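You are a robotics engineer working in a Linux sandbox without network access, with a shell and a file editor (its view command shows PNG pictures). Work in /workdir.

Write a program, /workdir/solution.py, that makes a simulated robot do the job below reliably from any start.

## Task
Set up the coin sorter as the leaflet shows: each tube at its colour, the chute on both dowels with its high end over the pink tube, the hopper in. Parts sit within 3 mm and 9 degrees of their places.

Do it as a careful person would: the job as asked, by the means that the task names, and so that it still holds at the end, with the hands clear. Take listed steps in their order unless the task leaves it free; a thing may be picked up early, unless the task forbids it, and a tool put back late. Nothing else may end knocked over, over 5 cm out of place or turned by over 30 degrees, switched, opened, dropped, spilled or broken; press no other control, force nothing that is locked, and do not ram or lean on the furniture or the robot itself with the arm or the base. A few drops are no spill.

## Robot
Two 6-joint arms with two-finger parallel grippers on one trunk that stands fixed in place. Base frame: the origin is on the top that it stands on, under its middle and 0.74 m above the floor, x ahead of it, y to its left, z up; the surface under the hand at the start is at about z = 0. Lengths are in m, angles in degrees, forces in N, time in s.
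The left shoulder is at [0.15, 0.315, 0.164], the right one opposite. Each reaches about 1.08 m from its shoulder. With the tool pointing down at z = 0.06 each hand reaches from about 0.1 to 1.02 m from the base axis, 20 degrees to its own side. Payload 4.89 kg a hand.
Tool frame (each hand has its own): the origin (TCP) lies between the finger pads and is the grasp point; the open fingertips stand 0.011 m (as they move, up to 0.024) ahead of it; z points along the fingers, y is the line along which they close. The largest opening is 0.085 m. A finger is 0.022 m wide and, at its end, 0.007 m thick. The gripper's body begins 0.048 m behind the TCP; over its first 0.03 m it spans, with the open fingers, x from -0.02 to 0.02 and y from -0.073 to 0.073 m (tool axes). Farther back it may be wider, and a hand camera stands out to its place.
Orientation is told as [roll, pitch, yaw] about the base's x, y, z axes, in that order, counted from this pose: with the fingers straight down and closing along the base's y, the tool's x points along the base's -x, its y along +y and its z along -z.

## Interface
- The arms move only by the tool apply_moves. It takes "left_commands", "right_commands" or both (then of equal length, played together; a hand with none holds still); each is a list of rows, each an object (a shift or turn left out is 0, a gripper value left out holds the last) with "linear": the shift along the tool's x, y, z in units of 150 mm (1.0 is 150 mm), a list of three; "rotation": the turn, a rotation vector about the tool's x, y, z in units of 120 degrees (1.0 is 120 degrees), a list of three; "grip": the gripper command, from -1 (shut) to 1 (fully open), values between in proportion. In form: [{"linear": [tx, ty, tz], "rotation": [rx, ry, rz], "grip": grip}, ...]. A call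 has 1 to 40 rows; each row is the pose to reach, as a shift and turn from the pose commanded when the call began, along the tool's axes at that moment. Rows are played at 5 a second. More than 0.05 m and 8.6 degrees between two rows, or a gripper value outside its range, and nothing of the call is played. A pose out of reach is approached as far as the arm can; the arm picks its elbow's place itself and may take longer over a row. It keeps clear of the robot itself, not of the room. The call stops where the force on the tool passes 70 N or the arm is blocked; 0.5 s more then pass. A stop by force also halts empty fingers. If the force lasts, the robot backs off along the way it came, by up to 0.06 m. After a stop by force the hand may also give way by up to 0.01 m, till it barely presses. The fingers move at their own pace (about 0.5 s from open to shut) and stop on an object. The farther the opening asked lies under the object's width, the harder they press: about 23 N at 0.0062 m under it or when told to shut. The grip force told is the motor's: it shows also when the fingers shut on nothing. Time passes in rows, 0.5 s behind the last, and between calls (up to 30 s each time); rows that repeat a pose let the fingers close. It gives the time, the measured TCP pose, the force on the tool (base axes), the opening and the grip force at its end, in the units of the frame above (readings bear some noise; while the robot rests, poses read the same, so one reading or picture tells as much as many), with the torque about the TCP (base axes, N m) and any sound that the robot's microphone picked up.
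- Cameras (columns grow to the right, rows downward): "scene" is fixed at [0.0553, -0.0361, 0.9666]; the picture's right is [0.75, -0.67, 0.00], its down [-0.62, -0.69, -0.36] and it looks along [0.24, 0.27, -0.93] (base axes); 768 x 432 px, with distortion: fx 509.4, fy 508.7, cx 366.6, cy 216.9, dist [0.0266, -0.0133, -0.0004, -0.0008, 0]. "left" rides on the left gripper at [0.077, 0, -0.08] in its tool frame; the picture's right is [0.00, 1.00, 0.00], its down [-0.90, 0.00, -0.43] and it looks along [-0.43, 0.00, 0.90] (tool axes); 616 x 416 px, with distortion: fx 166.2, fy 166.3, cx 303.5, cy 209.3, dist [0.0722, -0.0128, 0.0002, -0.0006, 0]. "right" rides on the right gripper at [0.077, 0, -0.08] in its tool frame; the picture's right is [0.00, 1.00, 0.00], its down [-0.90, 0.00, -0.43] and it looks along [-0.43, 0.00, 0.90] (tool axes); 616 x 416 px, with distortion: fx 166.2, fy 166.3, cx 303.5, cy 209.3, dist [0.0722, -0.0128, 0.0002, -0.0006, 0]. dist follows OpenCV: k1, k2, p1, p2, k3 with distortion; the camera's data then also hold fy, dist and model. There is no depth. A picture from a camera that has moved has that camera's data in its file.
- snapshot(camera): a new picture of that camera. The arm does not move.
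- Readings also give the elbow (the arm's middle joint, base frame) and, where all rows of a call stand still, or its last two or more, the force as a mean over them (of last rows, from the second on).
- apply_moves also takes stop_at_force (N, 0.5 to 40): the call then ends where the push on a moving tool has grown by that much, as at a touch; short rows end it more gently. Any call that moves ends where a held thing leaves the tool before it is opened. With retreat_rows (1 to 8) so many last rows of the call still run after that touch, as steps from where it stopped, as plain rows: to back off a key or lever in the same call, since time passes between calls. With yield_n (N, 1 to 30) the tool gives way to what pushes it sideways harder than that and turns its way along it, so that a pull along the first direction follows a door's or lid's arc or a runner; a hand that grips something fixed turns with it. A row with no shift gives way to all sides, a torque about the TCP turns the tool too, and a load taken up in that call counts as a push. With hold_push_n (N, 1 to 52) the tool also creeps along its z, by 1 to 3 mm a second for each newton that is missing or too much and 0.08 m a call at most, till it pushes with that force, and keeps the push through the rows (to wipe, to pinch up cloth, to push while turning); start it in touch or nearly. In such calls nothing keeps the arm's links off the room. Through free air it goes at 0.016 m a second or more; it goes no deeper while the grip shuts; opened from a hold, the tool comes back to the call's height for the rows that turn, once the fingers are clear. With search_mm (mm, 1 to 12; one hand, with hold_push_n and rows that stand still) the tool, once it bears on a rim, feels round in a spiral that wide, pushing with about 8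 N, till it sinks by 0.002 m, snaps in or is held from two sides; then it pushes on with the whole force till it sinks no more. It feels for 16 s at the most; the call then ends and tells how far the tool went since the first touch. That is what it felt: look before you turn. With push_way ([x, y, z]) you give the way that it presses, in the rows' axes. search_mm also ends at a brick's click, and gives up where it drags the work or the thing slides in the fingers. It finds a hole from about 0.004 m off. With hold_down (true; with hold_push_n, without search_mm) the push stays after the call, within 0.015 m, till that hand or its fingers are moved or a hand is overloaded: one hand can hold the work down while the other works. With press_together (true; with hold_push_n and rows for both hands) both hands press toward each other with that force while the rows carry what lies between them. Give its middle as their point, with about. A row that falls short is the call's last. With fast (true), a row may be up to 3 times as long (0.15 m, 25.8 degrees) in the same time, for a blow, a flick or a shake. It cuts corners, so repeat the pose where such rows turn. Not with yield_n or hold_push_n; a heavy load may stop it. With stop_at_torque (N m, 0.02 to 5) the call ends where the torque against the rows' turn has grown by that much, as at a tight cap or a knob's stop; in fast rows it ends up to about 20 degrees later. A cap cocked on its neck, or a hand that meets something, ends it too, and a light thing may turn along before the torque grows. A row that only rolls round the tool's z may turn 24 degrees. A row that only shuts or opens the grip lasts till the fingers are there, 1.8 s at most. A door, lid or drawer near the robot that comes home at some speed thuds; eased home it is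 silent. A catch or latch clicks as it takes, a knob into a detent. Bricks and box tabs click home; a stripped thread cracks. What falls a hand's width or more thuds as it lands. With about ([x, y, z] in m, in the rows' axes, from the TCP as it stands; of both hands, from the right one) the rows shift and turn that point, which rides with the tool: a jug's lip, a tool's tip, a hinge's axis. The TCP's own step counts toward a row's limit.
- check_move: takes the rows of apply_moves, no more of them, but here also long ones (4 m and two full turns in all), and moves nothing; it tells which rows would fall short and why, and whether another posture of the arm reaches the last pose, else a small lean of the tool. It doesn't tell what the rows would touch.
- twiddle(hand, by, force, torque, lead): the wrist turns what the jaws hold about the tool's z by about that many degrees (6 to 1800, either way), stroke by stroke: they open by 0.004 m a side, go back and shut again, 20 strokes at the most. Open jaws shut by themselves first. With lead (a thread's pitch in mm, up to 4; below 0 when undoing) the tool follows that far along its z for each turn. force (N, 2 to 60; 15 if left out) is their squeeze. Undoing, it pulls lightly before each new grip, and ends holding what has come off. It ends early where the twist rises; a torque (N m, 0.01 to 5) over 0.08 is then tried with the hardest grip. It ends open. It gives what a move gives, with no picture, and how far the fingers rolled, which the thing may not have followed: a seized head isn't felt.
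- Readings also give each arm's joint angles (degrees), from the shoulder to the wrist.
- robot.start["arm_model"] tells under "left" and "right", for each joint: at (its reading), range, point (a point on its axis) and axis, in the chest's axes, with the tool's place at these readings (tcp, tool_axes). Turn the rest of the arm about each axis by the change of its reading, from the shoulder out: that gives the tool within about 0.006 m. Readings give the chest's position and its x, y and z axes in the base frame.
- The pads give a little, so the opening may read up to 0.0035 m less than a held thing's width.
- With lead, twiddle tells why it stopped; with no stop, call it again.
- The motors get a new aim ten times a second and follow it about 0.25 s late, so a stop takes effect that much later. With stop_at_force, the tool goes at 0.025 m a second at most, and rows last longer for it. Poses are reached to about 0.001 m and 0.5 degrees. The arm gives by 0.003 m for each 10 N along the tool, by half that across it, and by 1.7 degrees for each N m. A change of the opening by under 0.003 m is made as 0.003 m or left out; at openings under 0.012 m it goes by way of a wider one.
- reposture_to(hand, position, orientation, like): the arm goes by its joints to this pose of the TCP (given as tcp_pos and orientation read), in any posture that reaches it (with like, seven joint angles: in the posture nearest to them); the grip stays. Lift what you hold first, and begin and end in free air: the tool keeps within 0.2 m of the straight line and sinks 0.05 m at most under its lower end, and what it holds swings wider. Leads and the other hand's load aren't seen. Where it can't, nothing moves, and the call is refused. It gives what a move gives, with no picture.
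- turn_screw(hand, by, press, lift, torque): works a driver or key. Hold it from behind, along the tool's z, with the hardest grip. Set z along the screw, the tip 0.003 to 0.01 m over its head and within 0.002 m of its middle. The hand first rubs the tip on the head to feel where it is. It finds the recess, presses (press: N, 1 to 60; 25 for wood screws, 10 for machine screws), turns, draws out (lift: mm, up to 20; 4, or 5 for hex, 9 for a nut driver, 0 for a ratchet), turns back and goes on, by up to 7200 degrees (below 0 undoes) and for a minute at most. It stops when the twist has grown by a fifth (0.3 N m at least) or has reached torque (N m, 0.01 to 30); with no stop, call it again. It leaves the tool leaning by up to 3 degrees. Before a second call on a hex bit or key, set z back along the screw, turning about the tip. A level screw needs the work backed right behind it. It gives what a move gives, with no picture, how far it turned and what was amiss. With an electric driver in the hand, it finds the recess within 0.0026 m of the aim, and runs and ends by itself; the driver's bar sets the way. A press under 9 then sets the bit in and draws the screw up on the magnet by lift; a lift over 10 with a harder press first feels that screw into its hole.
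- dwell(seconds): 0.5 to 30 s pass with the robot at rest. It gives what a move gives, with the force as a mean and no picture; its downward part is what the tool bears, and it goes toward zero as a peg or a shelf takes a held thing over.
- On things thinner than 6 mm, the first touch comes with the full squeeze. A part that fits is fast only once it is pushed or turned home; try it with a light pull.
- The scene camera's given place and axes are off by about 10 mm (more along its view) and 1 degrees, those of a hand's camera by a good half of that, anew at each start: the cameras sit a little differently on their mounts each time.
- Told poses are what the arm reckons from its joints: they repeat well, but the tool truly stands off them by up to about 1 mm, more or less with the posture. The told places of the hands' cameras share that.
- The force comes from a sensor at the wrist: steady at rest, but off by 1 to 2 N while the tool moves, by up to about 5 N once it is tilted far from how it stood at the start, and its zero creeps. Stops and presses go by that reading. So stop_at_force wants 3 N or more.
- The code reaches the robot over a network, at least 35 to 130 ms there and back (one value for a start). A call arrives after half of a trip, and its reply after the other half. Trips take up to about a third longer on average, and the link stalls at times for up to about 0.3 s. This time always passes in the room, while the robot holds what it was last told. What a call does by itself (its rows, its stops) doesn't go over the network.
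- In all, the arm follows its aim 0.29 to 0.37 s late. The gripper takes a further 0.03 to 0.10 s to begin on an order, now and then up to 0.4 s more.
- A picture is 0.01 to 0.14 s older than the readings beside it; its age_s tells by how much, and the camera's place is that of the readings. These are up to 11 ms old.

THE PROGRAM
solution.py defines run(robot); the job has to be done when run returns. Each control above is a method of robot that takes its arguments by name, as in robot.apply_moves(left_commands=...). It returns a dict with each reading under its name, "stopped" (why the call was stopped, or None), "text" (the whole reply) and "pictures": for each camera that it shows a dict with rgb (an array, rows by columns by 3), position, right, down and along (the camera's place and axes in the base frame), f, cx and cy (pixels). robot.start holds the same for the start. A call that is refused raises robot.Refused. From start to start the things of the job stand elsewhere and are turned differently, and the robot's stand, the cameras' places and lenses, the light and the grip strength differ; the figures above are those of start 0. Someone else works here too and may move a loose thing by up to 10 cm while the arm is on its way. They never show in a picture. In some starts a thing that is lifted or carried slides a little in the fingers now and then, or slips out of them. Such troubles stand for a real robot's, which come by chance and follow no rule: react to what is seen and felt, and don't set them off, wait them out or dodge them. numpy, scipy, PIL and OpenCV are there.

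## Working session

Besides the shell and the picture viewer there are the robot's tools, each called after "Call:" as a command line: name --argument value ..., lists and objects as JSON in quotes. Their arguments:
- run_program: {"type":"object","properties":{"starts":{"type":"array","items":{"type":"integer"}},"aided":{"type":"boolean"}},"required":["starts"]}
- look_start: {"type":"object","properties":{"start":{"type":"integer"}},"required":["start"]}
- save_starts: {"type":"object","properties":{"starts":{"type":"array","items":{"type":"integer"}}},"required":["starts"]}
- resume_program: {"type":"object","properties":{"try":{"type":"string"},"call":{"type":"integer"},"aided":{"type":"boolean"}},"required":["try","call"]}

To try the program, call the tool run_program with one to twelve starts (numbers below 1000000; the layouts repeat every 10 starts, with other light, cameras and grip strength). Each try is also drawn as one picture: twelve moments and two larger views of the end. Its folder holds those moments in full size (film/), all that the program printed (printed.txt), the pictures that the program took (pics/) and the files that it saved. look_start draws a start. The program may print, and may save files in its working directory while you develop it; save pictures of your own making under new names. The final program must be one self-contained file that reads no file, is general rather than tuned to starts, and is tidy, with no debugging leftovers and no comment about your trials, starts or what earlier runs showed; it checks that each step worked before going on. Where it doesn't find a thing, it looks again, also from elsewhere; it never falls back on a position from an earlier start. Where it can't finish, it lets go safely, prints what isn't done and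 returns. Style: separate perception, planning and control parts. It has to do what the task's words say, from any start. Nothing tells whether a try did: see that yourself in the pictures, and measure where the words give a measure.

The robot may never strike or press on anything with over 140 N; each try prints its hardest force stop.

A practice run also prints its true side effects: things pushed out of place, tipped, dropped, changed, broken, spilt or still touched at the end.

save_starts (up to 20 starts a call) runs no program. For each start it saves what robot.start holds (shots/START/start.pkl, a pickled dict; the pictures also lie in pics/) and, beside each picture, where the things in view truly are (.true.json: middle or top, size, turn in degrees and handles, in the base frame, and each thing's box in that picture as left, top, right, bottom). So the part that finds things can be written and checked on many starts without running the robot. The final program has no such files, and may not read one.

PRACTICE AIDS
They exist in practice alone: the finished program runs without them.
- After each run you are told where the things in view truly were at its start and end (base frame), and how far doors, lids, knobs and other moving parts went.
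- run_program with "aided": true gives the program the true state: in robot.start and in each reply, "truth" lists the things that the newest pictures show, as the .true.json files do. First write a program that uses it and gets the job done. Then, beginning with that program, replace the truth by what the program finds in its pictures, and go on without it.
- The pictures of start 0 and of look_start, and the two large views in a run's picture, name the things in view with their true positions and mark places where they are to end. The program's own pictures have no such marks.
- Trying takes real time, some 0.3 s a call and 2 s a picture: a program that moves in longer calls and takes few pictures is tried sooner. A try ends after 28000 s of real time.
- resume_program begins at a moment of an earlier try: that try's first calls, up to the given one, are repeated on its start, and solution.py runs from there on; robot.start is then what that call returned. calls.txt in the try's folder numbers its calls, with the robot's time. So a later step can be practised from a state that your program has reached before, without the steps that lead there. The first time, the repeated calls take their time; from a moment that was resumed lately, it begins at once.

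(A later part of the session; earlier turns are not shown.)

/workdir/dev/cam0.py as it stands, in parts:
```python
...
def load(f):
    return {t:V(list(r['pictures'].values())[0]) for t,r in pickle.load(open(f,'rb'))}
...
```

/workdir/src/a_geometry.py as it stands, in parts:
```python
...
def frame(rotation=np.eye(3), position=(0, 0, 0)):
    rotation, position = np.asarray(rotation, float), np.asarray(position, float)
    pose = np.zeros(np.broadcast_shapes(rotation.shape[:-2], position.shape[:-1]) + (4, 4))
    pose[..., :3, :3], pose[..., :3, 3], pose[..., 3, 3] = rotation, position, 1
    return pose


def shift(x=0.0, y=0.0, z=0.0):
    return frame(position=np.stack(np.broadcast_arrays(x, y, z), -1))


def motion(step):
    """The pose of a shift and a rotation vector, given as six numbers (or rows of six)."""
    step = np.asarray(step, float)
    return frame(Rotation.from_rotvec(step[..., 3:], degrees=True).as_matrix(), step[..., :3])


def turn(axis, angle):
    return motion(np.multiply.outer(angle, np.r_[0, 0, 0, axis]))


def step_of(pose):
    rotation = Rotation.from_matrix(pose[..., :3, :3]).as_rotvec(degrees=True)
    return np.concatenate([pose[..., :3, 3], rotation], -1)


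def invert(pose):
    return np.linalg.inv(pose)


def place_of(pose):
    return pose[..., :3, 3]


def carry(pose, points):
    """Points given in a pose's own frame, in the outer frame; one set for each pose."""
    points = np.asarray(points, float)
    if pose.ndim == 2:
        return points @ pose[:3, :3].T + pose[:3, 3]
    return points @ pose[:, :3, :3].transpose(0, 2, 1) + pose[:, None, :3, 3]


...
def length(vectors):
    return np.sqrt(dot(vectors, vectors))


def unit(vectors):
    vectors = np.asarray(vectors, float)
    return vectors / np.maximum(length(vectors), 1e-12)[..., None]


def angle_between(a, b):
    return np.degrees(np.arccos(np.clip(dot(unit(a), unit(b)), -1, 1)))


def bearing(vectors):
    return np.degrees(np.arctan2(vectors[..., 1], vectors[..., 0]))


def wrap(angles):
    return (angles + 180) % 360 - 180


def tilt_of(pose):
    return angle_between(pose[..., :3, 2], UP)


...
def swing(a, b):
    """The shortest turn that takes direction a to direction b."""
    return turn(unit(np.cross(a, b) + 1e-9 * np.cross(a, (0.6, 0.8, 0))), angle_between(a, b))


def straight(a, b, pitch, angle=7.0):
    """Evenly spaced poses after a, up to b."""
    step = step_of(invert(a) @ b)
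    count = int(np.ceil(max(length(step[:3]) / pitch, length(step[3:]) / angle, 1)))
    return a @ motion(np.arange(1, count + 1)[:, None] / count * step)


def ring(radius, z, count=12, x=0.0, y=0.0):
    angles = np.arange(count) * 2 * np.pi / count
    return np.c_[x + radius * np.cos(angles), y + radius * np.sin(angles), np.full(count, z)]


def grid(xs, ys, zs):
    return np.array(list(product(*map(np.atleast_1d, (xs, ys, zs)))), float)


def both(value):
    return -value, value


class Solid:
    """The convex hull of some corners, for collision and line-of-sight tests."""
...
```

```bash
cd /workdir; cat > src/b_models.py <<'EOF'


# ======================================================================================
# Models of the things and of the gripper
# ======================================================================================

COLOURS = ("pink", "yellow", "green", "blue", "purple")
TONES = COLOURS + ("table", "wood", "card", "grey", "light", "dark", "any", "ridge")

Edges = namedtuple("Edges", "points along inward tone")
Patch = namedtuple("Patch", "tone wanted weight points")


def line(a, b, inward, tone, count=8):
    """Samples of a straight edge that has the tone on its inward side."""
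    a, b = np.asarray(a, float), np.asarray(b, float)
    points = a + (np.arange(count)[:, None] + 0.8) / (count + 0.6) * (b - a)
    return Edges(points, np.tile(unit(b - a), (count, 1)), np.tile(inward, (count, 1)), np.full(count, TONES.index(tone)))


def arc(centre, radius, tone, outward=-1.0, upward=0.0, span=(-180, 180), count=16):
    angles = np.radians(span[0] + (np.arange(count) + 0.5) / count * (span[1] - span[0]))
    radial = np.c_[np.cos(angles), np.sin(angles), np.zeros(count)]
    return Edges(centre + radius * radial, np.cross(UP, radial), outward * radial + upward * UP,
                 np.full(count, TONES.index(tone)))


def border(corners, tone, pitch):
    middle = np.mean(corners, 0)
    return [line(a, b, middle - (a + b) / 2, tone, max(3, int(length(b - a) / pitch)))
            for a, b in zip(corners, np.roll(corners, 1, 0))]


def rectangle(xs, ys, z):
    return grid(xs, ys, z)[[0, 1, 3, 2]]


def flanks(radius, heights, half_angle, tone, count):
    """The two lines along which a cylinder is seen against its background."""
    sides = [carry(turn(UP, angle), AHEAD) for angle in both(half_angle)]
    return [line(radius * side + heights[0] * UP, radius * side + heights[1] * UP, -side, tone, count) for side in sides]


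def joined(edges):
    return Edges(*map(np.concatenate, zip(*edges)))


def moved_edges(pose, edges):
    rotation = pose[:3, :3].T
    return Edges(carry(pose, edges.points), edges.along @ rotation, edges.inward @ rotation, edges.tone)


class Shape:
    """What is known of a thing, in its own frame, which has its origin under its middle.

    body: solids that stand in the way; walls: solids that hide the thing's own features;
    patches: where its colours are and are not; rests: poses in which it can stand or lie;
    grasps: tool poses for holding it; width: its size between the fingers.
    """

    name = ""
    is_round = False
    body = walls = patches = grasps = ()
    rests = (np.eye(4),)
    edges = None

    def outline(self, eye):
        return self.edges

    def facing(self, pose, eye):
        """The pose, a round thing spun so that its x axis looks at the eye."""
        if not self.is_round:
            return pose
        return pose @ turn(UP, bearing(np.einsum("...ji,...j", pose[..., :3, :3], eye - place_of(pose))))

    @cached_property
    def skin(self):
        return np.vstack([solid.skin() for solid in self.body])

    @cached_property
    def middle(self):
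        return np.r_[0, 0, self.skin[:, 2].max() / 2]


def grasp(point, pitch, depth):
    """The tool pose that has the point `depth` ahead of the TCP and leans by `pitch`."""
    return shift(*point) @ turn(LEFT, pitch) @ TOOL_DOWN @ shift(z=-depth)


class Tube(Shape):
    is_round = True
    HEIGHT, BAND = 0.060, (0.026, 0.054)

    def __init__(self, colour, radius):
        self.name, self.colour, self.radius, self.width = f"{colour} tube", colour, radius, 2 * radius
        self.body = [Solid.rod((0, 0, 0), self.HEIGHT * UP, radius)]
        lying = shift(z=radius) @ turn(LEFT, 90)
        self.rests = [np.eye(4), shift(z=Holder.FLOOR), lying, shift(z=self.HEIGHT) @ turn(LEFT, 180),
                      shift(z=Holder.TOP) @ lying, shift(z=Base.TOP) @ lying]
        self.grasps = [grasp((0, 0, 0.042), pitch, 0.013) for pitch in (0, -15, 15, -30, 30)]
        self.grasps += [grasp((0, 0, 0.030), pitch, 0.034 - radius) for pitch in (-45, 45, -135, 135)]
        front = ring(0.8 * radius, 0, 6)[[-1, 0, 1]]
        self.patches = [
            Patch(colour, True, 1.0, np.vstack([front + z * UP for z in (0.031, 0.040, 0.049)])),
            Patch(colour, True, 0.2, grid(0.3 * radius, both(0.3 * radius), 0.002)),
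            Patch(colour, False, 0.5, grid(0, radius + 0.005, (0.030, 0.040, 0.050))),
            Patch(colour, False, 0.5, grid(0, -radius - 0.005, (0.030, 0.040, 0.050))),
            Patch(colour, False, 0.5, grid(both(radius + 0.003), 0, (-0.008, 0.066))),
            Patch(colour, False, 0.2, grid(radius, both(0.3 * radius), (0.017, 0.059)))]

    def outline(self, eye):
        radius, (low, high) = self.radius, self.BAND
        edges = [arc(self.HEIGHT * UP, radius - 0.001, "ridge", count=24)]
        half = np.degrees(np.arccos(radius / max(eye[0], radius)))
        if half > 50:
            front = both(half - 12)
            edges += flanks(radius, self.BAND, half, self.colour, 7)
            edges += [arc(low * UP, radius, self.colour, 0, 1, front, 12),
                      arc(high * UP, radius, self.colour, 0, -1, front, 12)]
        floor = both(max(half, 50)) if eye[2] > 0 else both(180)
        return joined(edges + [arc(0 * UP, radius, "any", span=floor, count=12)])


class Hopper(Shape):
    name, is_round, width = "hopper", True, 0.058
    RADIUS, NECK, HEIGHT, BAND, COLLAR = 0.029, 0.017, 0.055, 0.041, 0.012

    def __init__(self):
        self.body = [Solid(ring(self.NECK, 0), ring(self.RADIUS, self.BAND), ring(self.RADIUS, self.HEIGHT))]
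        lying = turn(LEFT, 90 - np.degrees(np.arctan2(self.RADIUS - self.NECK, self.BAND))) @ shift(-self.NECK)
        self.rests = [np.eye(4), lying, shift(z=self.HEIGHT) @ turn(LEFT, 180)]
        self.grasps = [grasp((0, 0, 0.047), pitch, 0.003) for pitch in (0, -15, 15, -30, 30, -45, 45)]
        self.grasps += [grasp((0, 0, 0.047), pitch, 0.003) for pitch in (-90, 90, -120, 120, -135, 135)]
        self.patches = [Patch("blue", True, 0.4, half) for half in np.split(ring(0.026, 0.048, 16), 4)]
        self.patches += [Patch("blue", True, 0.4, np.vstack([ring(0.019, 0.022, 6), ring(0.016, 0.006, 6)])),
                         Patch("blue", False, 0.5, grid(0, 0.035, (0.030, 0.042, 0.055))),
                         Patch("blue", False, 0.5, grid(0, -0.035, (0.030, 0.042, 0.055))),
                         Patch("blue", False, 0.5, grid(both(0.036), both(0.01), (-0.01, 0.062)))]

    def outline(self, eye):
        half = np.degrees(np.arccos(self.RADIUS / max(eye[0], self.RADIUS)))
        edges = [arc(self.HEIGHT * UP, self.RADIUS, "blue", span=(half + 10, 350 - half), count=24)]
        if half > 45:
            edges += flanks(self.RADIUS, (self.BAND, self.HEIGHT), half, "blue", 4)
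            edges += [arc(self.HEIGHT * UP, self.RADIUS - 0.001, "ridge", span=both(half), count=16),
                      arc(self.BAND * UP, self.RADIUS, "any", span=both(half), count=16)]
        if eye[0] - self.NECK > 0.4 * abs(eye[2]):
            edges.append(arc(0 * UP, self.NECK, "blue", span=both(70), count=12))
        else:
            edges.append(arc(0 * UP, self.NECK - 0.0015, "blue", 1, count=16))
        return joined(edges)


class Base(Shape):
    name = "base"
    TOP, FLOOR, POST, DOWEL, SPAN = 0.030, 0.018, 0.084, 0.102, 0.130
    HOLES = -0.052 + 0.036 * np.arange(5)
    RADII = 0.01055 + 0.0012 * np.arange(5)

    def __init__(self):
        posts = [rectangle(np.add(x, both(0.011)), both(0.020), self.POST) for x in both(self.SPAN)]
        self.walls = [Solid.box(both(0.145), both(0.045), (0, self.TOP))]
        self.walls += [Solid(top, top * (1, 1, 0)) for top in posts]
        self.walls += [Solid.rod((x, 0, self.POST), (x, 0, self.DOWEL), 0.004) for x in both(self.SPAN)]
        self.body = self.walls
        edges = border(rectangle(both(0.145), both(0.045), self.TOP), "light", 0.010)
        edges += [edge for top in posts for edge in border(top, "any", 0.006)]
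        edges += [line(corner, corner * (1, 1, 0.4), AHEAD, "any", 5) for top in posts for corner in top]
        self.patches = [Patch("wood", True, 1.0, grid(np.linspace(-0.1, 0.1, 6), (0.022, 0.036), self.TOP)),
                        Patch("wood", True, 1.0, grid(np.r_[-0.1, -0.08, self.HOLES + 0.018], -0.033, self.TOP)),
                        Patch("wood", False, 0.5, grid(np.linspace(-0.12, 0.12, 4), both(0.058), 0.01))]
        for colour, x, radius in zip(COLOURS, self.HOLES, self.RADII):
            edges += [arc((x, 0, self.TOP), radius, "dark"), arc((x, -0.031, self.TOP), 0.00625, colour, count=10)]
            self.patches.append(Patch(colour, True, 0.4, ring(0.002, self.TOP, 3, x, -0.031)))
        self.edges = joined(edges)


class Holder(Shape):
    name = "holder"
    TOP, FLOOR = 0.014, 0.005

    def __init__(self):
        self.body = self.walls = [Solid.box(both(0.135), both(0.024), (0, self.TOP))]
        self.edges = joined(border(rectangle(both(0.135), both(0.024), self.TOP), "light", 0.012))
        along = (-0.129, -0.081, -0.027, 0.027, 0.081, 0.129)
        self.patches = [Patch("wood", True, 1.0, grid(xs, both(0.015), self.TOP)) for xs in (along[:3], along[3:])]
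        self.patches += [Patch("wood", False, 0.7, grid(along, y, 0.005)) for y in both(0.036)]
        self.patches += [Patch("wood", False, 0.3, grid(x, both(0.012), 0.005)) for x in both(0.146)]


class Chute(Shape):
    name, width = "chute", 0.0435
    END, HALF, INNER, PLATE, TOP, TAB = 0.1155, 0.02175, 0.01875, -0.092, 0.092, 0.005

    def __init__(self):
        def brim(x, y):
            return np.array([x, y, 0.0555 - 0.288 * x])

        def wall(xs, ys):
            return Solid(grid(xs, ys, 0), [brim(x, y) for x in xs for y in ys])

        ends, plate = both(self.END), rectangle(np.add(self.PLATE, both(0.024)), both(0.024), self.TOP)
        tabs = [rectangle((side * self.END, side * 0.142), both(0.019), self.TAB) for side in both(1)]
        ramp = shift(z=0.038) @ turn(LEFT, np.degrees(np.arctan(0.26)))
        stretch = np.hypot(1, 0.26)
        holes = Base.HOLES * stretch
        boards = [Solid(plate, plate - 0.004 * UP)] + [Solid(tab, tab * (1, 1, 0)) for tab in tabs]
        self.body = [wall(ends, both(self.HALF))] + boards
        self.walls = boards + [wall(ends, (side * self.INNER, side * self.HALF)) for side in both(1)]
        self.walls += [wall((x, 0.974 * x), both(self.HALF)) for x in ends]
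        self.rests = [np.eye(4)] + [shift(z=0.023) @ turn(AHEAD, angle) for angle in both(90)]
        self.grasps = [grasp((0, 0, 0.040), pitch, 0) @ turn(UP, 180) for pitch in (0, -15, 15, -30)]

        edges = border(plate, "wood", 0.006) + [arc((self.PLATE, 0, self.TOP), 0.0185, "dark", count=20)]
        edges += [edge for tab in tabs for edge in border(tab, "any", 0.006)]
        edges += [arc((x, 0, self.TAB), 0.0044, "any", count=8) for x in both(Base.SPAN)]
        edges += [line(brim(self.END, -self.HALF), brim(self.END, self.HALF), -AHEAD, "any")]
        on_ramp = [arc((x, 0, 0), 0.008 + 0.00125 * i, "grey", 1) for i, x in enumerate(holes)]
        for side in both(1):
            y, inward = side * self.HALF, -side * LEFT
            edges += [line(brim(-0.066, y), brim(self.END, y), inward, "any", 20),
                      line((-self.END, y, 0), (self.END, y, 0), UP, "any", 10),
                      line((-self.END, y, 0), brim(-self.END, y), AHEAD, "any", 6)]
            on_ramp.append(line((-0.066, side * self.INNER, 0), (0.112, side * self.INNER, 0), inward, "grey", 20))
        self.edges = joined(edges + [moved_edges(ramp, joined(on_ramp))])

        flank = [brim(x, 0) * (1, 1, share) for x in np.linspace(-0.1, 0.1, 5) for share in (0.25, 0.8)]
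        self.patches = [
            Patch("wood", True, 1.0, grid(np.add(self.PLATE, both(0.019)), both(0.019), self.TOP)),
            Patch("wood", True, 0.4, grid(both(0.131), both(0.012), self.TAB)),
            Patch("grey", True, 1.0, carry(ramp, grid(holes - 0.018, (-0.012, 0, 0.012), 0))),
            Patch("grey", False, 0.5, carry(ramp, grid(holes, 0, 0))),
            Patch("card", True, 1.0, np.vstack([np.add(flank, y * LEFT) for y in both(self.HALF)]))]


class Leaflet(Shape):
    name = "leaflet"

    def __init__(self):
        half, foot, height = 0.21, 0.0965, 0.265
        self.body = [Solid(grid(both(half), both(foot), 0), grid(both(half), 0, height))]
        face, slant = shift(y=-foot) @ swing(LEFT, np.array([0, foot, height])), np.hypot(foot, height)
        self.edges = moved_edges(face, joined(border(rectangle(both(half), (0, slant), 0), "any", 0.015)))
        across = np.linspace(-0.195, 0.195, 7)
        self.patches = [Patch("grey", True, 1.0, carry(face, grid(xs, (0.01, 0.04, 0.1, 0.18), 0)))
                        for xs in (across[:3], across[3:])]
        self.patches += [Patch("grey", False, 1.5, grid(across, -foot - 0.012, 0))]
        self.patches += [Patch("grey", False, 0.4, grid(x, (-foot, -0.07), 0)) for x in both(half + 0.015)]


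BASE, HOLDER, CHUTE, HOPPER, LEAFLET = Base(), Holder(), Chute(), Hopper(), Leaflet()
TUBES = [Tube(colour, 0.0103 + 0.0012 * i) for i, colour in enumerate(COLOURS)]

# Each part's place on the thing that bears it, and how deep it sinks in to get there.
Seat = namedtuple("Seat", "bearer pose depth")
SEATS = {tube: Seat(BASE, shift(x, 0, Base.FLOOR), Base.TOP - Base.FLOOR) for tube, x in zip(TUBES[::-1], Base.HOLES[::-1])}
SEATS[CHUTE] = Seat(BASE, shift(z=Base.POST), Base.DOWEL - Base.POST)
SEATS[HOPPER] = Seat(CHUTE, shift(Chute.PLATE, 0, Chute.TOP - Hopper.COLLAR) @ turn(UP, 180), Hopper.COLLAR)

FULL_OPENING = 0.085
CAMERA_MOUNT = shift(0.077, 0, -0.08) @ turn(UP, 90) @ turn(AHEAD, -25.55)
CAMERA_BODY = Solid(grid((0.062, 0.098), both(0.022), (-0.081, -0.12)), grid(0.035, both(0.02), (-0.115, -0.14)))


@lru_cache(maxsize=None)
def gripper_solids(opening):
    """Fingers and body in the tool frame, the camera left out."""
    half = opening / 2
    tip = np.sqrt(0.0575 ** 2 - (half - 0.005) ** 2) - 0.0335
    solids = [Solid.box(both(0.02), both(0.04), (-0.048, -0.095)), Solid.rod((0, 0, -0.08), (0, 0, -0.17), 0.04),
              Solid.box((-0.06, -0.035), both(0.02), (-0.082, -0.13))]
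    for side in both(1):
        def span(inner, outer):
            return side * (half + inner), side * (half + outer)

        solids += [Solid(grid(both(0.011), span(0, 0.007), tip), grid(both(0.011), span(0, 0.014), (tip - 0.006, tip - 0.0375))),
                   Solid(grid(both(0.0145), span(0.005, 0.03), tip - 0.036), grid(both(0.02), span(0, 0.014), tip - 0.052),
                         grid(both(0.0145), side * min(half + 0.055, 0.073), (-0.066, -0.088)),
                         grid(both(0.02), side * 0.013, -0.085))]
    return solids


@lru_cache(maxsize=None)
def gripper_skin(opening):
    return np.vstack([solid.skin() for solid in gripper_solids(opening)] + [CAMERA_BODY.skin()])


class Scene:
    """Where the things are believed to be."""

    def __init__(self):
        self.poses = {}
        self.clutter = []

    def solids(self, *left_out):
        return [solid.at(pose) for shape, pose in self.poses.items() if shape not in left_out for solid in shape.body]

    def seat(self, part):
        return self.poses[SEATS[part].bearer] @ SEATS[part].pose

    def is_seated(self, part, reach=0.003, angle=6.0):
        if part not in self.poses or SEATS[part].bearer not in self.poses:
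            return False
        error = invert(self.seat(part)) @ self.poses[part]
        turned = tilt_of(error) if part.is_round else length(step_of(error)[3:])
        return length(carry(error, part.middle) - part.middle) < reach and turned < angle
EOF
cat > src/d_planning.py <<'EOF'


# ======================================================================================
# Planning
# ======================================================================================

HOVER = 0.065
ROOMY = 0.03
TABLE = Solid.box((-0.3, 1.2), both(1.2), (-0.05, 0))
MAST = [Solid.rod((0, 0, 0), (0, 0, 0.07), 0.058), Solid.box((-0.13, 0.078), both(0.03), (0.06, 0.105)),
        Solid.rod((-0.015, 0, 0.1), (-0.155, 0, 0.8), 0.028)]

Load = namedtuple("Load", "shape pose")
Transfer = namedtuple("Transfer", "cost arm grasp pick place")


class Arm:
    """Kinematics of one arm in its elbow-up posture.

    The joints are: heading, shoulder, elbow, wrist pitch, wrist swing and tool roll.
    """

    UPPER, FORE, WRIST, OFFSET, HAND = 0.425, 0.392, 0.100, 0.134, 0.242
    LOW, HIGH = np.array([[-168, -92, 14, -62, 25, -173], [168, 109, 158, 269, 155, 173]])
    GIRTHS = np.array([0.065, 0.052, 0.058, 0.04, 0.045, 0.045, 0.045])
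    BEADS = (3, 9, 3, 9, 3, 3, 3)

    def __init__(self, side, shoulder):
        self.side, self.shoulder = side, np.asarray(shoulder, float)
        self.sign = 1 if side == "right" else -1
        self.foot = Solid.rod(self.shoulder * (1, 1, 0), self.shoulder + 0.05 * UP, 0.075)
        self.radii = np.repeat(self.GIRTHS, self.BEADS)
        self.parked = np.array([-25 if side == "right" else 165, 0, 85, 85, 90, 0.0])

    def plane(self, heading):
        forward = carry(turn(UP, heading), AHEAD[None])[:, 0]
        return forward, self.sign * np.cross(UP, forward)

    def solve(self, poses):
        """Joint angles for tool poses; rows of NaN where a pose is out of reach."""
        x, z = poses[:, :3, 0], poses[:, :3, 2]
        wrist = place_of(poses) - self.HAND * z - self.shoulder
        aside = np.arcsin(np.minimum(self.OFFSET / length(wrist[:, :2]), 1))
        heading = wrap(bearing(wrist) - self.sign * np.degrees(aside))
        forward, lateral = self.plane(heading)
        slope = np.arctan2(-dot(z, forward), -z[:, 2]) + np.pi / 2
        link = np.sin(slope)[:, None] * forward + np.cos(slope)[:, None] * UP
        out, high = dot(wrist - self.WRIST * link, forward), (wrist - self.WRIST * link)[:, 2]
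        cosine = (out ** 2 + high ** 2 - self.UPPER ** 2 - self.FORE ** 2) / (2 * self.UPPER * self.FORE)
        elbow = np.arccos(np.clip(cosine, -1, 1))
        lift = np.arctan2(out, high) - np.arctan2(self.FORE * np.sin(elbow), self.UPPER + self.FORE * np.cos(elbow))
        roll = np.arctan2(dot(np.cross(x, link), z), -dot(link, x))
        joints = np.c_[heading, np.degrees([lift, elbow, lift + elbow + np.pi / 2 - slope]).T,
                       angle_between(z, lateral), np.degrees(roll)]
        joints[np.any((joints < self.LOW) | (joints > self.HIGH), 1) | (aside > 1.2)] = np.nan
        return joints

    def chain(self, joints):
        """The corner points of the arm and the tool's pose for rows of joint angles."""
        forward, lateral = self.plane(joints[:, 0])
        lift, elbow, pitch, sway, roll = np.radians(joints[:, 1:].T)[..., None]

        def leaning(angle):
            return np.sin(angle) * forward + np.cos(angle) * UP

        link = leaning(lift + elbow - pitch + np.pi / 2)
        z = np.cos(sway) * lateral + np.sin(sway) * leaning(lift + elbow - pitch + np.pi)
        x = -np.cos(roll) * link - np.sin(roll) * np.cross(z, link)
        aside = self.OFFSET * lateral
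        steps = [self.shoulder + 0 * z, aside, self.UPPER * leaning(lift), -aside, self.FORE * leaning(lift + elbow),
                 aside, self.WRIST * link, 0.06 * z]
        corners = np.cumsum(np.stack(steps, 1), 1)
        return corners, frame(np.stack([x, np.cross(z, x), z], -1), corners[:, 6] + self.HAND * z)

    def solids(self, joints):
        corners, tool = self.chain(joints[None])
        links = [Solid.rod(a - radius * unit(b - a), b + radius * unit(b - a), radius)
                 for a, b, radius in zip(corners[0], corners[0, 1:], self.GIRTHS)]
        return [self.foot] + links, tool[0]

    def clearance(self, joints, points, obstacles):
        """The least room, up to ROOMY, that the arm and points on its tool have on a way."""
        if np.isnan(joints).any():
            return -np.inf
        corners, tool = self.chain(joints)
        beads = np.concatenate([np.linspace(corners[:, i], corners[:, i + 1], count + 1, axis=1)[:, 1:]
                                for i, count in enumerate(self.BEADS)], 1)
        hand = carry(tool, points)
        own = length(hand[:, ::12, None] - beads[:, None, :9]) - self.radii[:9]
        room = min(ROOMY, own.min() - 0.01)
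        for cloud, radii in ((hand.reshape(-1, 3), 0.0), (beads.reshape(-1, 3), np.tile(self.radii, len(joints)))):
            radii = np.broadcast_to(radii, len(cloud))
            x, y, z = cloud.T.copy()
            for solid in obstacles:
                low, high = solid.corners.min(0) - room - radii.max(), solid.corners.max(0) + room + radii.max()
                near = (z < high[2]) & (x > low[0]) & (x < high[0]) & (y > low[1]) & (y < high[1])
                if near.any():
                    room = min(room, (solid.distance(cloud[near]) - radii[near]).min())
                if room < 0:
                    return room
        return room


def raised(pose, height):
    return shift(z=height) @ pose


def opening_for(part):
    return round(part.width + 0.016, 3)


class Planner:
    """Finds ways and grasps for one arm at a time, the other one being parked."""

    def __init__(self, scene, arms):
        self.scene, self.arms = scene, arms
        self.random = np.random.default_rng(1)
        self.fixed = {}
        for arm, other in (arms, arms[::-1]):
            links, tool = other.solids(other.parked)
            self.fixed[arm] = [arm.foot, Solid.rod((0, 0, 0.02), (0, 0, -0.2), 0.09).at(tool)] + links + MAST

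    def obstacles(self, arm, *left_out):
        return self.fixed[arm] + self.scene.solids(*left_out) + self.scene.clutter

    def routes(self, arm, start, goal, opening, load=None, floor=0.0, extra=()):
        """Free ways between two tool poses, as lists of poses: up, across and down, lowest first."""
        points = gripper_skin(round(opening, 3))
        if load:
            points = np.vstack([points, carry(load.pose, load.shape.skin)])
        obstacles = self.obstacles(arm, load.shape if load else None) + [TABLE] + list(extra)
        pitch = 0.028 if load else 0.042
        ends = [arm.clearance(arm.solve(pose[None]), points, obstacles) for pose in (start, goal)]
        if ends[1] < 0:
            return
        lowest = max(floor, min(start[2, 3], goal[2, 3]))
        heights = list(lowest + np.array([0, 0.025, 0.05, 0.08, 0.12, 0.17, 0.23, 0.3]))
        for height, detour in [(height, False) for height in heights] + [(max(lowest, 0.3), True)] * 25:
            first, last = (raised(pose, max(height - pose[2, 3], 0)) for pose in (start, goal))
            knots = arm.solve(np.array([first, last]))
            if np.isnan(knots).any():
                continue
            if detour:
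                knots = np.insert(knots, 1, knots.mean(0) + self.random.normal(0, (20, 15, 20, 10, 5, 40)), 0)
            joints = np.vstack([self.sweep(arm, a, b, pitch) for a, b in zip(knots, knots[1:])])
            rise, fall = straight(start, first, pitch), straight(last, goal, pitch)
            legs = ((joints, min(0.02, *ends) if height == lowest else 0.02),
                    (arm.solve(straight(start, first, 0.015)), min(0.008, ends[0])),
                    (arm.solve(straight(last, goal, 0.015)), min(0.008, ends[1])))
            if all(arm.clearance(leg, points, obstacles) >= room - 0.002 for leg, room in legs):
                yield np.concatenate([rise, [first], arm.chain(joints)[1], [last], fall])

    @staticmethod
    def sweep(arm, a, b, pitch):
        """Evenly spaced joint angles after a, close enough together to be played as rows."""
        poses = arm.chain(np.linspace(a, b, 30))[1]
        shifts, turns = gap(poses[:-1], poses[1:])
        count = int(np.ceil(29 * max(shifts.max() / pitch, turns.max() / 7, np.abs(b - a).max() / 232, 0.01)))
        return np.linspace(a, b, count + 1)[1:]

    def best_stance(self, arm, part, poses, grasp_pose, max_tilt, obstacles):
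        """The cheapest tool pose for a grasp on the part at one of equivalent poses, with its cost."""
        tools = poses @ grasp_pose
        tilts = 180 - tilt_of(tools)
        joints = np.stack([arm.solve(raised(tools, height)) for height in np.linspace(0, HOVER, 4)], 1)
        allowed = (tilts < max_tilt) & (np.abs(tools[:, 2, 1]) < 0.3) & ~np.isnan(joints).any((1, 2))
        costs = tilts / 12 + np.abs(wrap(np.arange(len(poses)) * 360 / len(poses))) / 180
        costs += np.maximum(np.abs(joints[:, 0, 5]) - 150, 0) / 20 + np.maximum(joints[:, 0, 2] - 150, 0) / 8
        best = np.inf, None
        for i in sorted(np.flatnonzero(allowed), key=costs.__getitem__):
            if costs[i] >= best[0]:
                break
            room = arm.clearance(joints[i], gripper_skin(opening_for(part)), obstacles)
            cost = costs[i] + 2 * (1 - room / ROOMY) ** 2 + 4 * max(1 - room / 0.008, 0)
            if room > 0.001 and cost < best[0] and TABLE.distance(carry(tools[i], gripper_skin(round(part.width, 3)))).min() > 0:
                best = cost, tools[i]
        return best

    @staticmethod
    def equivalents(part, pose, toward=None):
        """The poses that look the same as this one; the first has its x axis toward that direction."""
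        if not part.is_round:
            return pose[None]
        if toward is not None:
            pose = part.facing(pose, place_of(pose) + (toward if abs(pose[2, 2]) > 0.9 else UP))
        return pose @ turn(UP, np.arange(0, 360, 15))

    def transfers(self, part, source, target, arms, max_tilt=32):
        """Ways to take the part at one pose and put it at another with one grasp, best first."""
        found = []
        for rank, arm in enumerate(arms):
            obstacles = self.obstacles(arm, part)
            for grasp_pose in part.grasps:
                cost, pick = self.best_stance(arm, part, self.equivalents(part, source, AHEAD), grasp_pose, 55, obstacles)
                if pick is None:
                    continue
                more, place = self.best_stance(arm, part, self.equivalents(part, target), grasp_pose, max_tilt, obstacles)
                if place is not None:
                    found.append(Transfer(cost + more + 1.5 * rank, arm, grasp_pose, pick, place))
        return sorted(found, key=lambda transfer: transfer.cost)
EOF
cat > src/e_control.py <<'EOF'


# ======================================================================================
# Control
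# ======================================================================================

class Trouble(Exception):
    """A step did not work out; the job looks again and goes on from what it sees."""


class Hand:
    """Moves one gripper and keeps track of its commanded pose, its readings and its load."""

    ROW_SHIFT, ROW_TURN, ROWS_PER_CALL = 0.15, 120.0, 22

    def __init__(self, robot, arm):
        self.robot, self.arm, self.side = robot, arm, arm.side
        picture = robot.start["pictures"][self.side]
        self.offset = place_of(told_pose(picture) @ invert(CAMERA_MOUNT)) - robot.start[f"{self.side}_tcp_pos"]
        self.camera = Camera()
        self.load = None
        self.read(robot.start)
        self.aim = self.pose

    def read(self, reply):
        angles = reply[f"{self.side}_orientation"]
        rotation = Rotation.from_euler("xyz", angles, degrees=True).as_matrix()
        self.pose = frame(rotation, reply[f"{self.side}_tcp_pos"] + self.offset) @ TOOL_DOWN
        self.opening = reply[f"{self.side}_gripper_width"]
        self.force = np.array(reply[f"{self.side}_contact_force"])

    def rows(self, poses):
        steps = step_of(invert(self.aim) @ np.asarray(poses))
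        return [{"linear": (step[:3] / self.ROW_SHIFT).tolist(), "rotation": (step[3:] / self.ROW_TURN).tolist()}
                for step in steps]

    def send(self, rows, **options):
        """Plays rows; tells whether they were stopped."""
        reply = self.robot.apply_moves(**{f"{self.side}_commands": rows}, **options)
        self.read(reply)
        stopped = reply["stopped"] or ""
        if "measured one" in stopped:
            self.aim = self.pose
        if self.load and ("left the tool" in stopped or self.opening < self.load.shape.width - 0.008):
            name, self.load = self.load.shape.name, None
            raise Trouble(f"the {name} slipped out of the fingers")
        return stopped

    def can_follow(self, poses):
        sparse = poses[np.unique(np.linspace(0, len(poses) - 1, 30).round().astype(int))]
        try:
            return "fall short" not in self.robot.check_move(**{f"{self.side}_commands": self.rows(sparse)})["text"]
        except self.robot.Refused:
            return False

    def follow(self, poses):
        """Moves through free air and comes to rest at the last pose."""
        for part in np.array_split(poses, -(-len(poses) // self.ROWS_PER_CALL)):
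            stopped = self.send(self.rows(np.concatenate([part, part[-1:], part[-1:]])))
            distance, angle = gap(part[-1], self.pose)
            if stopped or distance > 0.012 or angle > 4:
                self.aim = self.pose
                raise Trouble(f"the {self.side} hand did not get where it was sent")
            trust = 1.0 if distance > 0.0012 or angle > 0.4 else 0.25
            self.aim = part[-1] @ motion(trust * step_of(invert(part[-1]) @ self.pose))

    def go(self, pose, pitch=0.02):
        self.follow(straight(self.aim, pose, pitch, 5))

    def feel(self, pose, force, pitch=0.0015):
        """Moves toward the pose till it touches something; tells whether it did."""
        start = self.aim
        poses = straight(start, pose, max(pitch, gap(start, pose)[0] / 36))
        stopped = self.send(self.rows(np.concatenate([poses, poses[-1:]])), stop_at_force=force)
        if "measured one" not in stopped:
            way = place_of(pose) - place_of(start)
            share = np.clip(dot(place_of(self.pose) - place_of(start), way) / dot(way, way), 0, 1) if stopped else 1
            self.aim = start @ motion(share * step_of(invert(start) @ pose))
        return bool(stopped)

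    def search(self, radius, force):
        """Feels round for the hole under the load while pressing down."""
        self.send(self.rows([self.aim] * 3), hold_push_n=force, search_mm=1000 * radius,
                  push_way=(-self.aim[2, :3]).tolist())
        self.aim = self.pose

    def set_opening(self, opening):
        self.send([{"grip": float(2 * opening / FULL_OPENING - 1)}])

    def release(self, opening):
        self.load = None
        self.set_opening(opening)

    def look(self, others=()):
        """A view from the hand's camera; `others` are solids that may hide things in it."""
        picture = self.robot.snapshot(camera=self.side)["pictures"][self.side]
        tool = told_pose(picture) @ invert(CAMERA_MOUNT)
        self.offset = self.offset + 0.2 * (place_of(tool) - place_of(self.pose))
        self.pose = tool
        return View(picture, self.camera, self.opening, others)
EOF
```

```text
(no output)
```

```bash
cd /workdir; cat > src/c_perception.py <<'EOF'


def told_pose(picture):
    axes = np.column_stack([picture["right"], picture["down"], picture["along"]])
    return frame(Rotation.from_matrix(axes).as_matrix(), picture["position"])


class Camera:
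    pass


class View:
    def __init__(self, picture, camera, opening, others=()):
        self.picture, self.opening = picture, opening
EOF
cat > dev/build.py <<'EOF'
"""build.py [final | dev [extra files]]: concatenates src/ into solution.py"""
import sys, glob, os
os.chdir('/workdir')
text = ''.join(open(f).read() for f in sorted(glob.glob('src/?_*.py')))
open('dev/sol.py', 'w').write(text)
mode = sys.argv[1] if len(sys.argv) > 1 else 'lib'
if mode == 'dev':
    for f in sys.argv[2:] + ['dev/recorder.py']:
        text += '\n\n' + open(f).read()
if mode != 'lib':
    open('solution.py', 'w').write(text)
print(mode, text.count('\n'), 'lines')
EOF
cat > dev/recorder.py <<'EOF'
import pickle as _pickle, time as _time, traceback as _tb
class _Recorder:
    def __init__(s, robot):
        s.robot = robot; s.start = robot.start; s.Refused = robot.Refused; s.log = []; s.n = 0; s.truth = {}
    def __getattr__(s, name):
        def call(**kw):
            try: r = getattr(s.robot, name)(**kw)
            except s.Refused as e:
                s.log.append((name, kw, ('refused', str(e)))); print('   REFUSED', name, str(e)[:200]); raise
            s.log.append((name, kw, r))
            if name == 'apply_moves':
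                side = 'left' if 'left_commands' in kw else 'right'
                heard = [l for l in r['text'].split('\n') if 'heard' in l or 'short' in l]
                opts = {k: v for k, v in kw.items() if 'commands' not in k and k != 'push_way'}
                if opts or r['stopped'] or heard:
                    print('   [%d] t%.0f' % (len(s.log), r['time_s']), side, opts, r[side + '_tcp_pos'], 'F', r[side + '_contact_force'], 'w', r[side + '_gripper_width'], (r['stopped'] or '')[:60], [h[:120] for h in heard])
            if name == 'check_move' and 'fall short' in r['text']: print('   [%d] check:' % len(s.log), r['text'][:160].replace('\n', ' '))
            return r
        return call
_run = run
def run(robot):
    rec = _Recorder(robot); t = _time.time(); c = _time.process_time()
    try: _run(rec)
    except Exception: print(_tb.format_exc())
    finally:
        _pickle.dump((robot.start, rec.log, globals().get('_notes')), open('log.pkl', 'wb'))
        print('calls', len(rec.log), 'pics', sum(l[0] == 'snapshot' for l in rec.log), 'real %.0f cpu %.0f' % (_time.time() - t, _time.process_time() - c))
EOF
cat > dev/truthlib.py <<'EOF'
_NAMES = {'sorter base': BASE, 'coin chute': CHUTE, 'bottle-top hopper': HOPPER, 'tube holder': HOLDER, 'coin sorter leaflet': LEAFLET}
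_NAMES.update({t.colour + ' coin tube': t for t in TUBES})
def true_poses(things):
    out = {}
    for t in things:
        s = _NAMES.get(t['name'])
        if s is not None and not t.get('tilt'):
            out[s] = shift(t['centre'][0], t['centre'][1], round(t['centre'][2] - s.middle[2], 3)) @ turn(UP, t['yaw'])
    return out
EOF
cat > dev/collect.py <<'EOF'
_notes = []
def run(robot):
    import time
    chest = np.array(robot.start['chest position'])
    arms = [Arm(side, chest + robot.start['arm_model'][side]['point'][0]) for side in ('right', 'left')]
    hands = {a: Hand(robot, a) for a in arms}; scene = Scene(); planner = Planner(scene, arms)
    def travel(h, goal, floor=0.0):
        t = time.time()
        for k, way in enumerate(planner.routes(h.arm, h.aim, goal, h.opening, None, floor)):
            if k > 3: break
            if h.can_follow(way):
                t = time.time() - t; h.follow(way); print('route', h.side, k, len(way), 'plan %.1f' % t, 'err', np.round(np.array(gap(goal, h.pose)) * [1000, 1], 2)); return True
        print('no route', h.side, place_of(goal).round(3)); return False
    def look(h, tag):
        h.look(); r = robot.log[-1][2]; _notes.append((tag, h.side, h.opening, len(robot.log) - 1)); scene.poses.update(true_poses(r['truth']))
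    def park(h): travel(h, h.arm.chain(h.arm.parked[None])[1][0], 0.32)
    scene.poses.update(true_poses(robot.start['truth']))
    R, L = hands[arms[0]], hands[arms[1]]
    park(L)
    for y in (-0.08, 0.1, 0.28):
        if travel(R, shift(0.31, y, 0.30) @ TOOL_DOWN, 0.30): look(R, 'survey')
    def basics(h):
        for x, yaw, pitch, z in ((0.06, 0, 0, .14), (-0.06, 180, 0, .14), (0, 90, 0, .15), (0, -90, 0, .15), (0.0, 0, 30, .17), (0.0, 180, 30, .17)):
            g = scene.poses[BASE] @ shift(x, 0, z) @ turn(UP, yaw) @ turn(LEFT, -pitch) @ TOOL_DOWN
            if not np.isnan(h.arm.solve(g[None])).any() and travel(h, g): look(h, 'calib')
    basics(R)
    todo = {a: [] for a in arms}
    for part in SEATS:
        t = time.time()
        if part is HOPPER: keep = scene.poses[CHUTE]; scene.poses[CHUTE] = scene.seat(CHUTE)
        ts = planner.transfers(part, scene.poses[part], scene.seat(part), arms)
        if part is HOPPER: scene.poses[CHUTE] = keep
        print(part.name, 'plan %.1f' % (time.time() - t), [(x.arm.side[0], round(float(x.cost), 1), round(float(180 - tilt_of(x.pick)))) for x in ts[:4]])
        if ts: todo[ts[0].arm].append((part, ts[0]))
    for arm in arms:
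        h = hands[arm]
        if h is L:
            park(R)
            for y in (0.65, 0.45, 0.2):
                if travel(L, shift(0.35, y, 0.30) @ TOOL_DOWN, 0.30): look(L, 'survey')
            basics(L)
        for part, t in todo[arm]:
            h.set_opening(opening_for(part))
            if travel(h, raised(t.pick, HOVER)):
                look(h, 'hover ' + part.name)
                print(part.name, 'down ok', h.can_follow(straight(h.aim, t.pick, .02)))
EOF
python dev/build.py dev dev/truthlib.py dev/collect.py; cd dev; python - <<'EOF'
from sol import *
import pickle,time
s=pickle.load(open('../shots/0/start.pkl','rb'))
for side in ('right','left'):
    a=Arm(side,np.array(s['chest position'])+s['arm_model'][side]['point'][0])
    p=frame(Rotation.from_euler('xyz',s[side+'_orientation'],degrees=True).as_matrix(),s[side+'_tcp_pos'])@TOOL_DOWN
    q=a.solve(p[None]); print(q.round(1),s[side+'_joint angles'],gap(a.chain(q)[1][0],p), place_of(a.chain(a.parked[None])[1][0]))
    p2=p@turn(AHEAD,20)@turn(LEFT,-25)@turn(UP,50); print(gap(a.chain(a.solve(p2[None]))[1][0],p2))
    print(step_of(invert(p@CAMERA_MOUNT)@told_pose(s['pictures'][side])).round(4))
print(len(gripper_skin(0.04)),[len(x.skin) for x in SEATS])
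EOF
```

```text
dev 890 lines
[[33.1 12.7 85.1 97.8 90.  33. ]] [33.0, 12.7, 0.0, 85.1, 97.7, 90.0, 32.9] (np.float64(1.6883057536160649e-16), np.float64(1.0363581235624253e-14)) [ 0.56128236 -0.50575253  0.38116505]
(np.float64(2.2929868617541516e-16), np.float64(2.884936171044983e-14))
[-0.0008  0.0006  0.0001  0.0509  0.0779  0.0093]
[[ 40.5 -30.7 125.3  94.6  90.   40.5]] [-40.5, -30.7, 0.0, 125.3, 94.7, 90.0, -40.6] (np.float64(1.2412670766236366e-16), np.float64(6.558618149173544e-15)) [-0.3790129   0.67648696  0.38116505]
(np.float64(2.297444613877834e-16), np.float64(1.526267843434187e-14))
[ 0.0007 -0.0003  0.0002 -0.0131  0.0455  0.0916]
1600 [116, 116, 88, 108, 108, 750, 208]
```

```bash
cd /workdir; sed -i 's/else 165, 0, 85, 85, 90, 0.0\]/else 165, -8, 88, 80, 90, 0.0]/' src/d_planning.py; python dev/build.py dev dev/truthlib.py dev/collect.py
```

```text
dev 890 lines
```

Call:
run_program --starts '[4,6]' --aided true

```text
start 4: the program ran to its end; ended at 0 s after 0 calls; force stops 0; side effects: none; picture: runs/008_start4/film.png
truly, at the start (base frame, m): sorter base middle [0.361, 0.271, 0.051], turned 105.0 degrees; pink coin tube middle [0.244, 0.233, 0.03], turned 37.0 degrees; yellow coin tube middle [0.227, 0.056, 0.03], turned 179.0 degrees; green coin tube middle [0.187, 0.476, 0.03], turned 84.0 degrees; blue coin tube middle [0.17, 0.181, 0.03], turned -54.0 degrees; purple coin tube middle [0.141, 0.283, 0.03], turned -43.0 degrees; coin chute middle [0.366, 0.493, 0.046], turned -2.0 degrees; bottle-top hopper middle [0.121, 0.048, 0.028], turned -160.0 degrees; coin sorter leaflet middle [0.567, 0.147, 0.133], turned -88.0 degrees; pink plug middle [0.352, -0.102, 0.006], turned -90.0 degrees; pink plug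 middle [0.352, -0.198, 0.006], turned -90.0 degrees; yellow plug middle [0.352, -0.242, 0.006], turned -90.0 degrees
truly, at the end (base frame, m): sorter base middle [0.361, 0.271, 0.051], turned 105.0 degrees; pink coin tube middle [0.244, 0.233, 0.03], turned 37.0 degrees; yellow coin tube middle [0.227, 0.056, 0.03], turned 179.0 degrees; green coin tube middle [0.187, 0.476, 0.03], turned 84.0 degrees; blue coin tube middle [0.17, 0.181, 0.03], turned -54.0 degrees; purple coin tube middle [0.141, 0.283, 0.03], turned -43.0 degrees; coin chute middle [0.366, 0.493, 0.046], turned -2.0 degrees; bottle-top hopper middle [0.121, 0.048, 0.028], turned -160.0 degrees; coin sorter leaflet middle [0.567, 0.147, 0.133], turned -88.0 degrees; pink plug middle [0.352, -0.102, 0.006], turned -90.0 degrees; pink plug middle [0.352, -0.198, 0.006], turned -90.0 degrees; yellow plug middle [0.352, -0.242, 0.006], turned -90.0 degrees
no route left [-0.318  0.66   0.411]
no route right [ 0.31 -0.08  0.3 ]
no route right [0.31 0.1  0.3 ]
no route right [0.31 0.28 0.3 ]
no route right [0.345 0.329 0.14 ]
no route right [0.377 0.213 0.14 ]
no route right [0.361 0.271 0.15 ]
no route right [0.361 0.271 0.15 ]
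no route right [0.361 0.271 0.17 ]
no route right [0.361 0.271 0.17 ]
purple tube plan 0.2 []
blue tube plan 0.3 []
green tube plan 0.1 []
yellow tube plan 0.3 []
pink tube plan 0.3 []
chute plan 0.0 []
hopper plan 0.3 []
no route right [ 0.503 -0.479  0.411]
no route left [0.35 0.65 0.3 ]
no route left [0.35 0.45 0.3 ]
no route left [0.35 0.2  0.3 ]
no route left [0.345 0.329 0.14 ]
no route left [0.377 0.213 0.14 ]
no route left [0.361 0.271 0.15 ]
no route left [0.361 0.271 0.15 ]
no route left [0.361 0.271 0.17 ]
no route left [0.361 0.271 0.17 ]
calls 0 pics 0 real 2 cpu 2

start 6: the program ran to its end; ended at 0 s after 0 calls; force stops 0; side effects: none; picture: runs/008_start6/film.png
truly, at the start (base frame, m): sorter base middle [0.376, 0.48, 0.051], turned -94.0 degrees; pink coin tube middle [0.208, 0.595, 0.03], turned 100.0 degrees; yellow coin tube middle [0.182, 0.384, 0.03], turned -18.0 degrees; green coin tube middle [0.256, 0.54, 0.035], turned 92.0 degrees; blue coin tube middle [0.262, 0.378, 0.035], turned 92.0 degrees; purple coin tube middle [0.143, 0.608, 0.03], turned 106.0 degrees; coin chute middle [0.386, 0.727, 0.046], turned 176.0 degrees; bottle-top hopper middle [0.077, 0.24, 0.028], turned -76.0 degrees; pink plug middle [0.352, 0.052, 0.006], turned -90.0 degrees; yellow plug middle [0.352, 0.008, 0.006], turned -90.0 degrees; pink plug middle [0.352, 0.148, 0.006], turned -90.0 degrees; yellow plug middle [0.352, -0.088, 0.006], turned -90.0 degrees; pink lead middle [0.249, 0.1, 0.003]; yellow lead middle [0.248, -0.04, 0.003]
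truly, at the end (base frame, m): sorter base middle [0.376, 0.48, 0.051], turned -94.0 degrees; pink coin tube middle [0.208, 0.595, 0.03], turned 100.0 degrees; yellow coin tube middle [0.182, 0.384, 0.03], turned -18.0 degrees; green coin tube middle [0.256, 0.54, 0.035], turned 92.0 degrees; blue coin tube middle [0.262, 0.378, 0.035], turned 92.0 degrees; purple coin tube middle [0.143, 0.608, 0.03], turned 106.0 degrees; coin chute middle [0.386, 0.727, 0.046], turned 176.0 degrees; bottle-top hopper middle [0.077, 0.24, 0.028], turned -76.0 degrees; pink plug middle [0.352, 0.052, 0.006], turned -90.0 degrees; yellow plug middle [0.352, 0.008, 0.006], turned -90.0 degrees; pink plug middle [0.352, 0.148, 0.006], turned -90.0 degrees; yellow plug middle [0.352, -0.088, 0.006], turned -90.0 degrees; pink lead middle [0.249, 0.1, 0.003]; yellow lead middle [0.248, -0.04, 0.003]
no route left [-0.318  0.66   0.411]
no route right [ 0.31 -0.08  0.3 ]
no route right [0.31 0.1  0.3 ]
no route right [0.31 0.28 0.3 ]
no route right [0.376 0.48  0.17 ]
purple tube plan 0.1 []
blue tube plan 0.2 []
green tube plan 0.1 []
yellow tube plan 0.2 []
pink tube plan 0.1 []
chute plan 0.0 []
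hopper plan 0.2 []
no route right [ 0.503 -0.479  0.411]
no route left [0.35 0.65 0.3 ]
no route left [0.35 0.45 0.3 ]
no route left [0.35 0.2  0.3 ]
no route left [0.372 0.42  0.14 ]
no route left [0.38 0.54 0.14]
no route left [0.376 0.48  0.15 ]
no route left [0.376 0.48  0.15 ]
no route left [0.376 0.48  0.17 ]
no route left [0.376 0.48  0.17 ]
calls 0 pics 0 real 1 cpu 1
```

```bash
cd /workdir; python - <<'EOF'
import re
s=open('src/d_planning.py').read()
s=s.replace("""        room = min(ROOMY, own.min() - 0.01)
""","""        room = min(ROOMY, own.min() - 0.01, self.foot.distance(hand[:, ::3]).min())
""").replace("[arm.foot, Solid.rod((0, 0, 0.02)","[Solid.rod((0, 0, 0.02)")
open('src/d_planning.py','w').write(s)
s=open('dev/recorder.py').read()
s=s.replace("""    try: _run(rec)
    except Exception: print(_tb.format_exc())
    finally:
""","""    import contextlib, io
    out = io.StringIO()
    try:
        with contextlib.redirect_stdout(out): _run(rec)
    except Exception: out.write(_tb.format_exc()); print(_tb.format_exc()[-600:])
    finally:
        open('trace.txt', 'w').write(out.getvalue())
        print('\\n'.join([l[:150] for l in out.getvalue().split('\\n') if l and not l.startswith((' ', 'route'))][-12:]))
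""")
open('dev/recorder.py','w').write(s)
EOF
python dev/build.py dev dev/truthlib.py dev/collect.py; cat > dev/plantest.py <<'EOF'
from sol import *
import pickle,time,json
exec(open('truthlib.py').read())
for n in range(10):
    s=pickle.load(open(f'../shots/{n}/start.pkl','rb'))
    arms=[Arm(side,np.array(s['chest position'])+s['arm_model'][side]['point'][0]) for side in ('right','left')]
    sc=Scene(); pl=Planner(sc,arms)
    for c in ['scene','left','right']: sc.poses.update(true_poses(json.load(open(f'../shots/{n}/pics/000_{c}.true.json'))['things']))
    out=[];t=time.time()
    for part in SEATS:
        ts=pl.transfers(part,sc.poses[part],sc.seat(part),arms)
        o=part.name[:4]+':'
        if ts:
            x=ts[0]; ld=Load(part,invert(x.grasp)); w=next(pl.routes(x.arm,raised(x.pick,HOVER),raised(x.place,HOVER),part.width,ld),None)
            o+='%s%.1f/%d/%s'%(x.arm.side[0],x.cost,round(180-tilt_of(x.pick)),None if w is None else '%d,%.2f'%(len(w),w[:,2,3].max()))
            o+=' (%s)'%next(('%.1f'%y.cost for y in ts if y.arm is not x.arm),'-')
        out.append(o); sc.poses[part]=sc.seat(part)
    print(n,' '.join(out),'%.0fs'%(time.time()-t))
EOF
cd dev; python plantest.py
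```

```text
dev 895 lines
0 purp:r1.0/0/11,0.14 (2.4) blue:r0.8/0/28,0.14 (2.8) gree:r0.5/0/19,0.14 (1.9) yell:r0.5/0/21,0.18 (1.8) pink:r0.7/0/19,0.16 (1.8) chut:r0.0/0/16,0.19 (4.0) hopp:r0.0/0/25,0.28 (1.5) 2s
1 purp:r0.7/0/22,0.14 (5.9) blue:r0.3/0/18,0.14 (5.0) gree:r0.6/0/18,0.14 (6.6) yell:r0.3/0/20,0.19 (1.8) pink:r0.2/0/20,0.18 (1.7) chut:l2.1/0/23,0.19 (2.5) hopp:r0.3/0/23,0.28 (1.8) 2s
2 purp:r0.8/0/17,0.14 (5.5) blue:r0.4/0/15,0.14 (1.9) gree:r0.6/0/17,0.14 (5.6) yell:r0.4/0/16,0.19 (1.9) pink:r0.2/0/15,0.14 (2.2) chut:l2.5/0/29,0.19 (2.5) hopp:r0.0/0/22,0.28 (1.5) 2s
3 purp:r0.9/0/21,0.14 (5.5) blue:r0.3/0/19,0.14 (2.6) gree:r0.5/0/20,0.17 (5.5) yell:r0.3/0/21,0.17 (2.1) pink:r0.3/0/21,0.18 (2.1) chut:l1.5/0/28,0.34 (2.5) hopp:r0.0/0/17,0.28 (1.5) 2s
4 purp:r0.8/0/22,0.17 (6.3) blue:r0.3/0/20,0.14 (2.3) gree:r5.2/15/16,0.18 (12.8) yell:r0.3/0/20,0.14 (1.8) pink:r0.2/0/22,0.17 (2.3) chut:l2.0/0/50,0.28 (-) hopp:r0.2/0/18,0.28 (1.7) 1s
5 purp:r0.8/0/21,0.17 (6.7) blue:r0.3/0/19,0.14 (2.7) gree:r1.3/0/31,0.18 (6.5) yell:r0.8/0/20,0.14 (1.9) pink:r0.3/0/21,0.18 (1.9) chut:r2.5/15/None (4.0) hopp:r0.0/0/18,0.28 (1.5) 2s
6 purp:l6.0/15/20,0.14 (-) blue:r3.2/15/20,0.17 (4.6) gree:l2.8/0/18,0.14 (6.5) yell:r6.7/30/19,0.17 (10.7) pink:l4.6/15/22,0.14 (-) chut:l1.5/0/20,0.19 (-) hopp:l5.3/15/28,0.28 (-) 1s
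7 purp:r0.8/0/25,0.14 (5.9) blue:r0.3/0/19,0.14 (4.8) gree:r0.8/0/18,0.15 (5.4) yell:r0.4/0/21,0.18 (1.8) pink:r0.7/0/19,0.14 (2.7) chut:l1.5/0/44,0.34 (5.0) hopp:r0.0/0/21,0.28 (1.5) 2s
8 purp:r0.6/0/18,0.14 (2.9) blue:r0.4/0/16,0.14 (1.9) gree:r0.6/0/24,0.14 (5.7) yell:r0.3/0/20,0.19 (1.8) pink:r0.2/0/18,0.14 (4.8) chut:r0.8/0/17,0.19 (4.9) hopp:r0.0/0/22,0.28 (1.5) 1s
9 purp:r0.6/0/19,0.14 (3.1) blue:r0.3/0/19,0.14 (2.2) gree:r0.3/0/19,0.14 (5.0) yell:r0.3/0/21,0.18 (1.8) pink:r0.6/0/19,0.17 (6.3) chut:l1.5/0/46,0.34 (5.0) hopp:r0.1/0/21,0.28 (1.6) 2s
```

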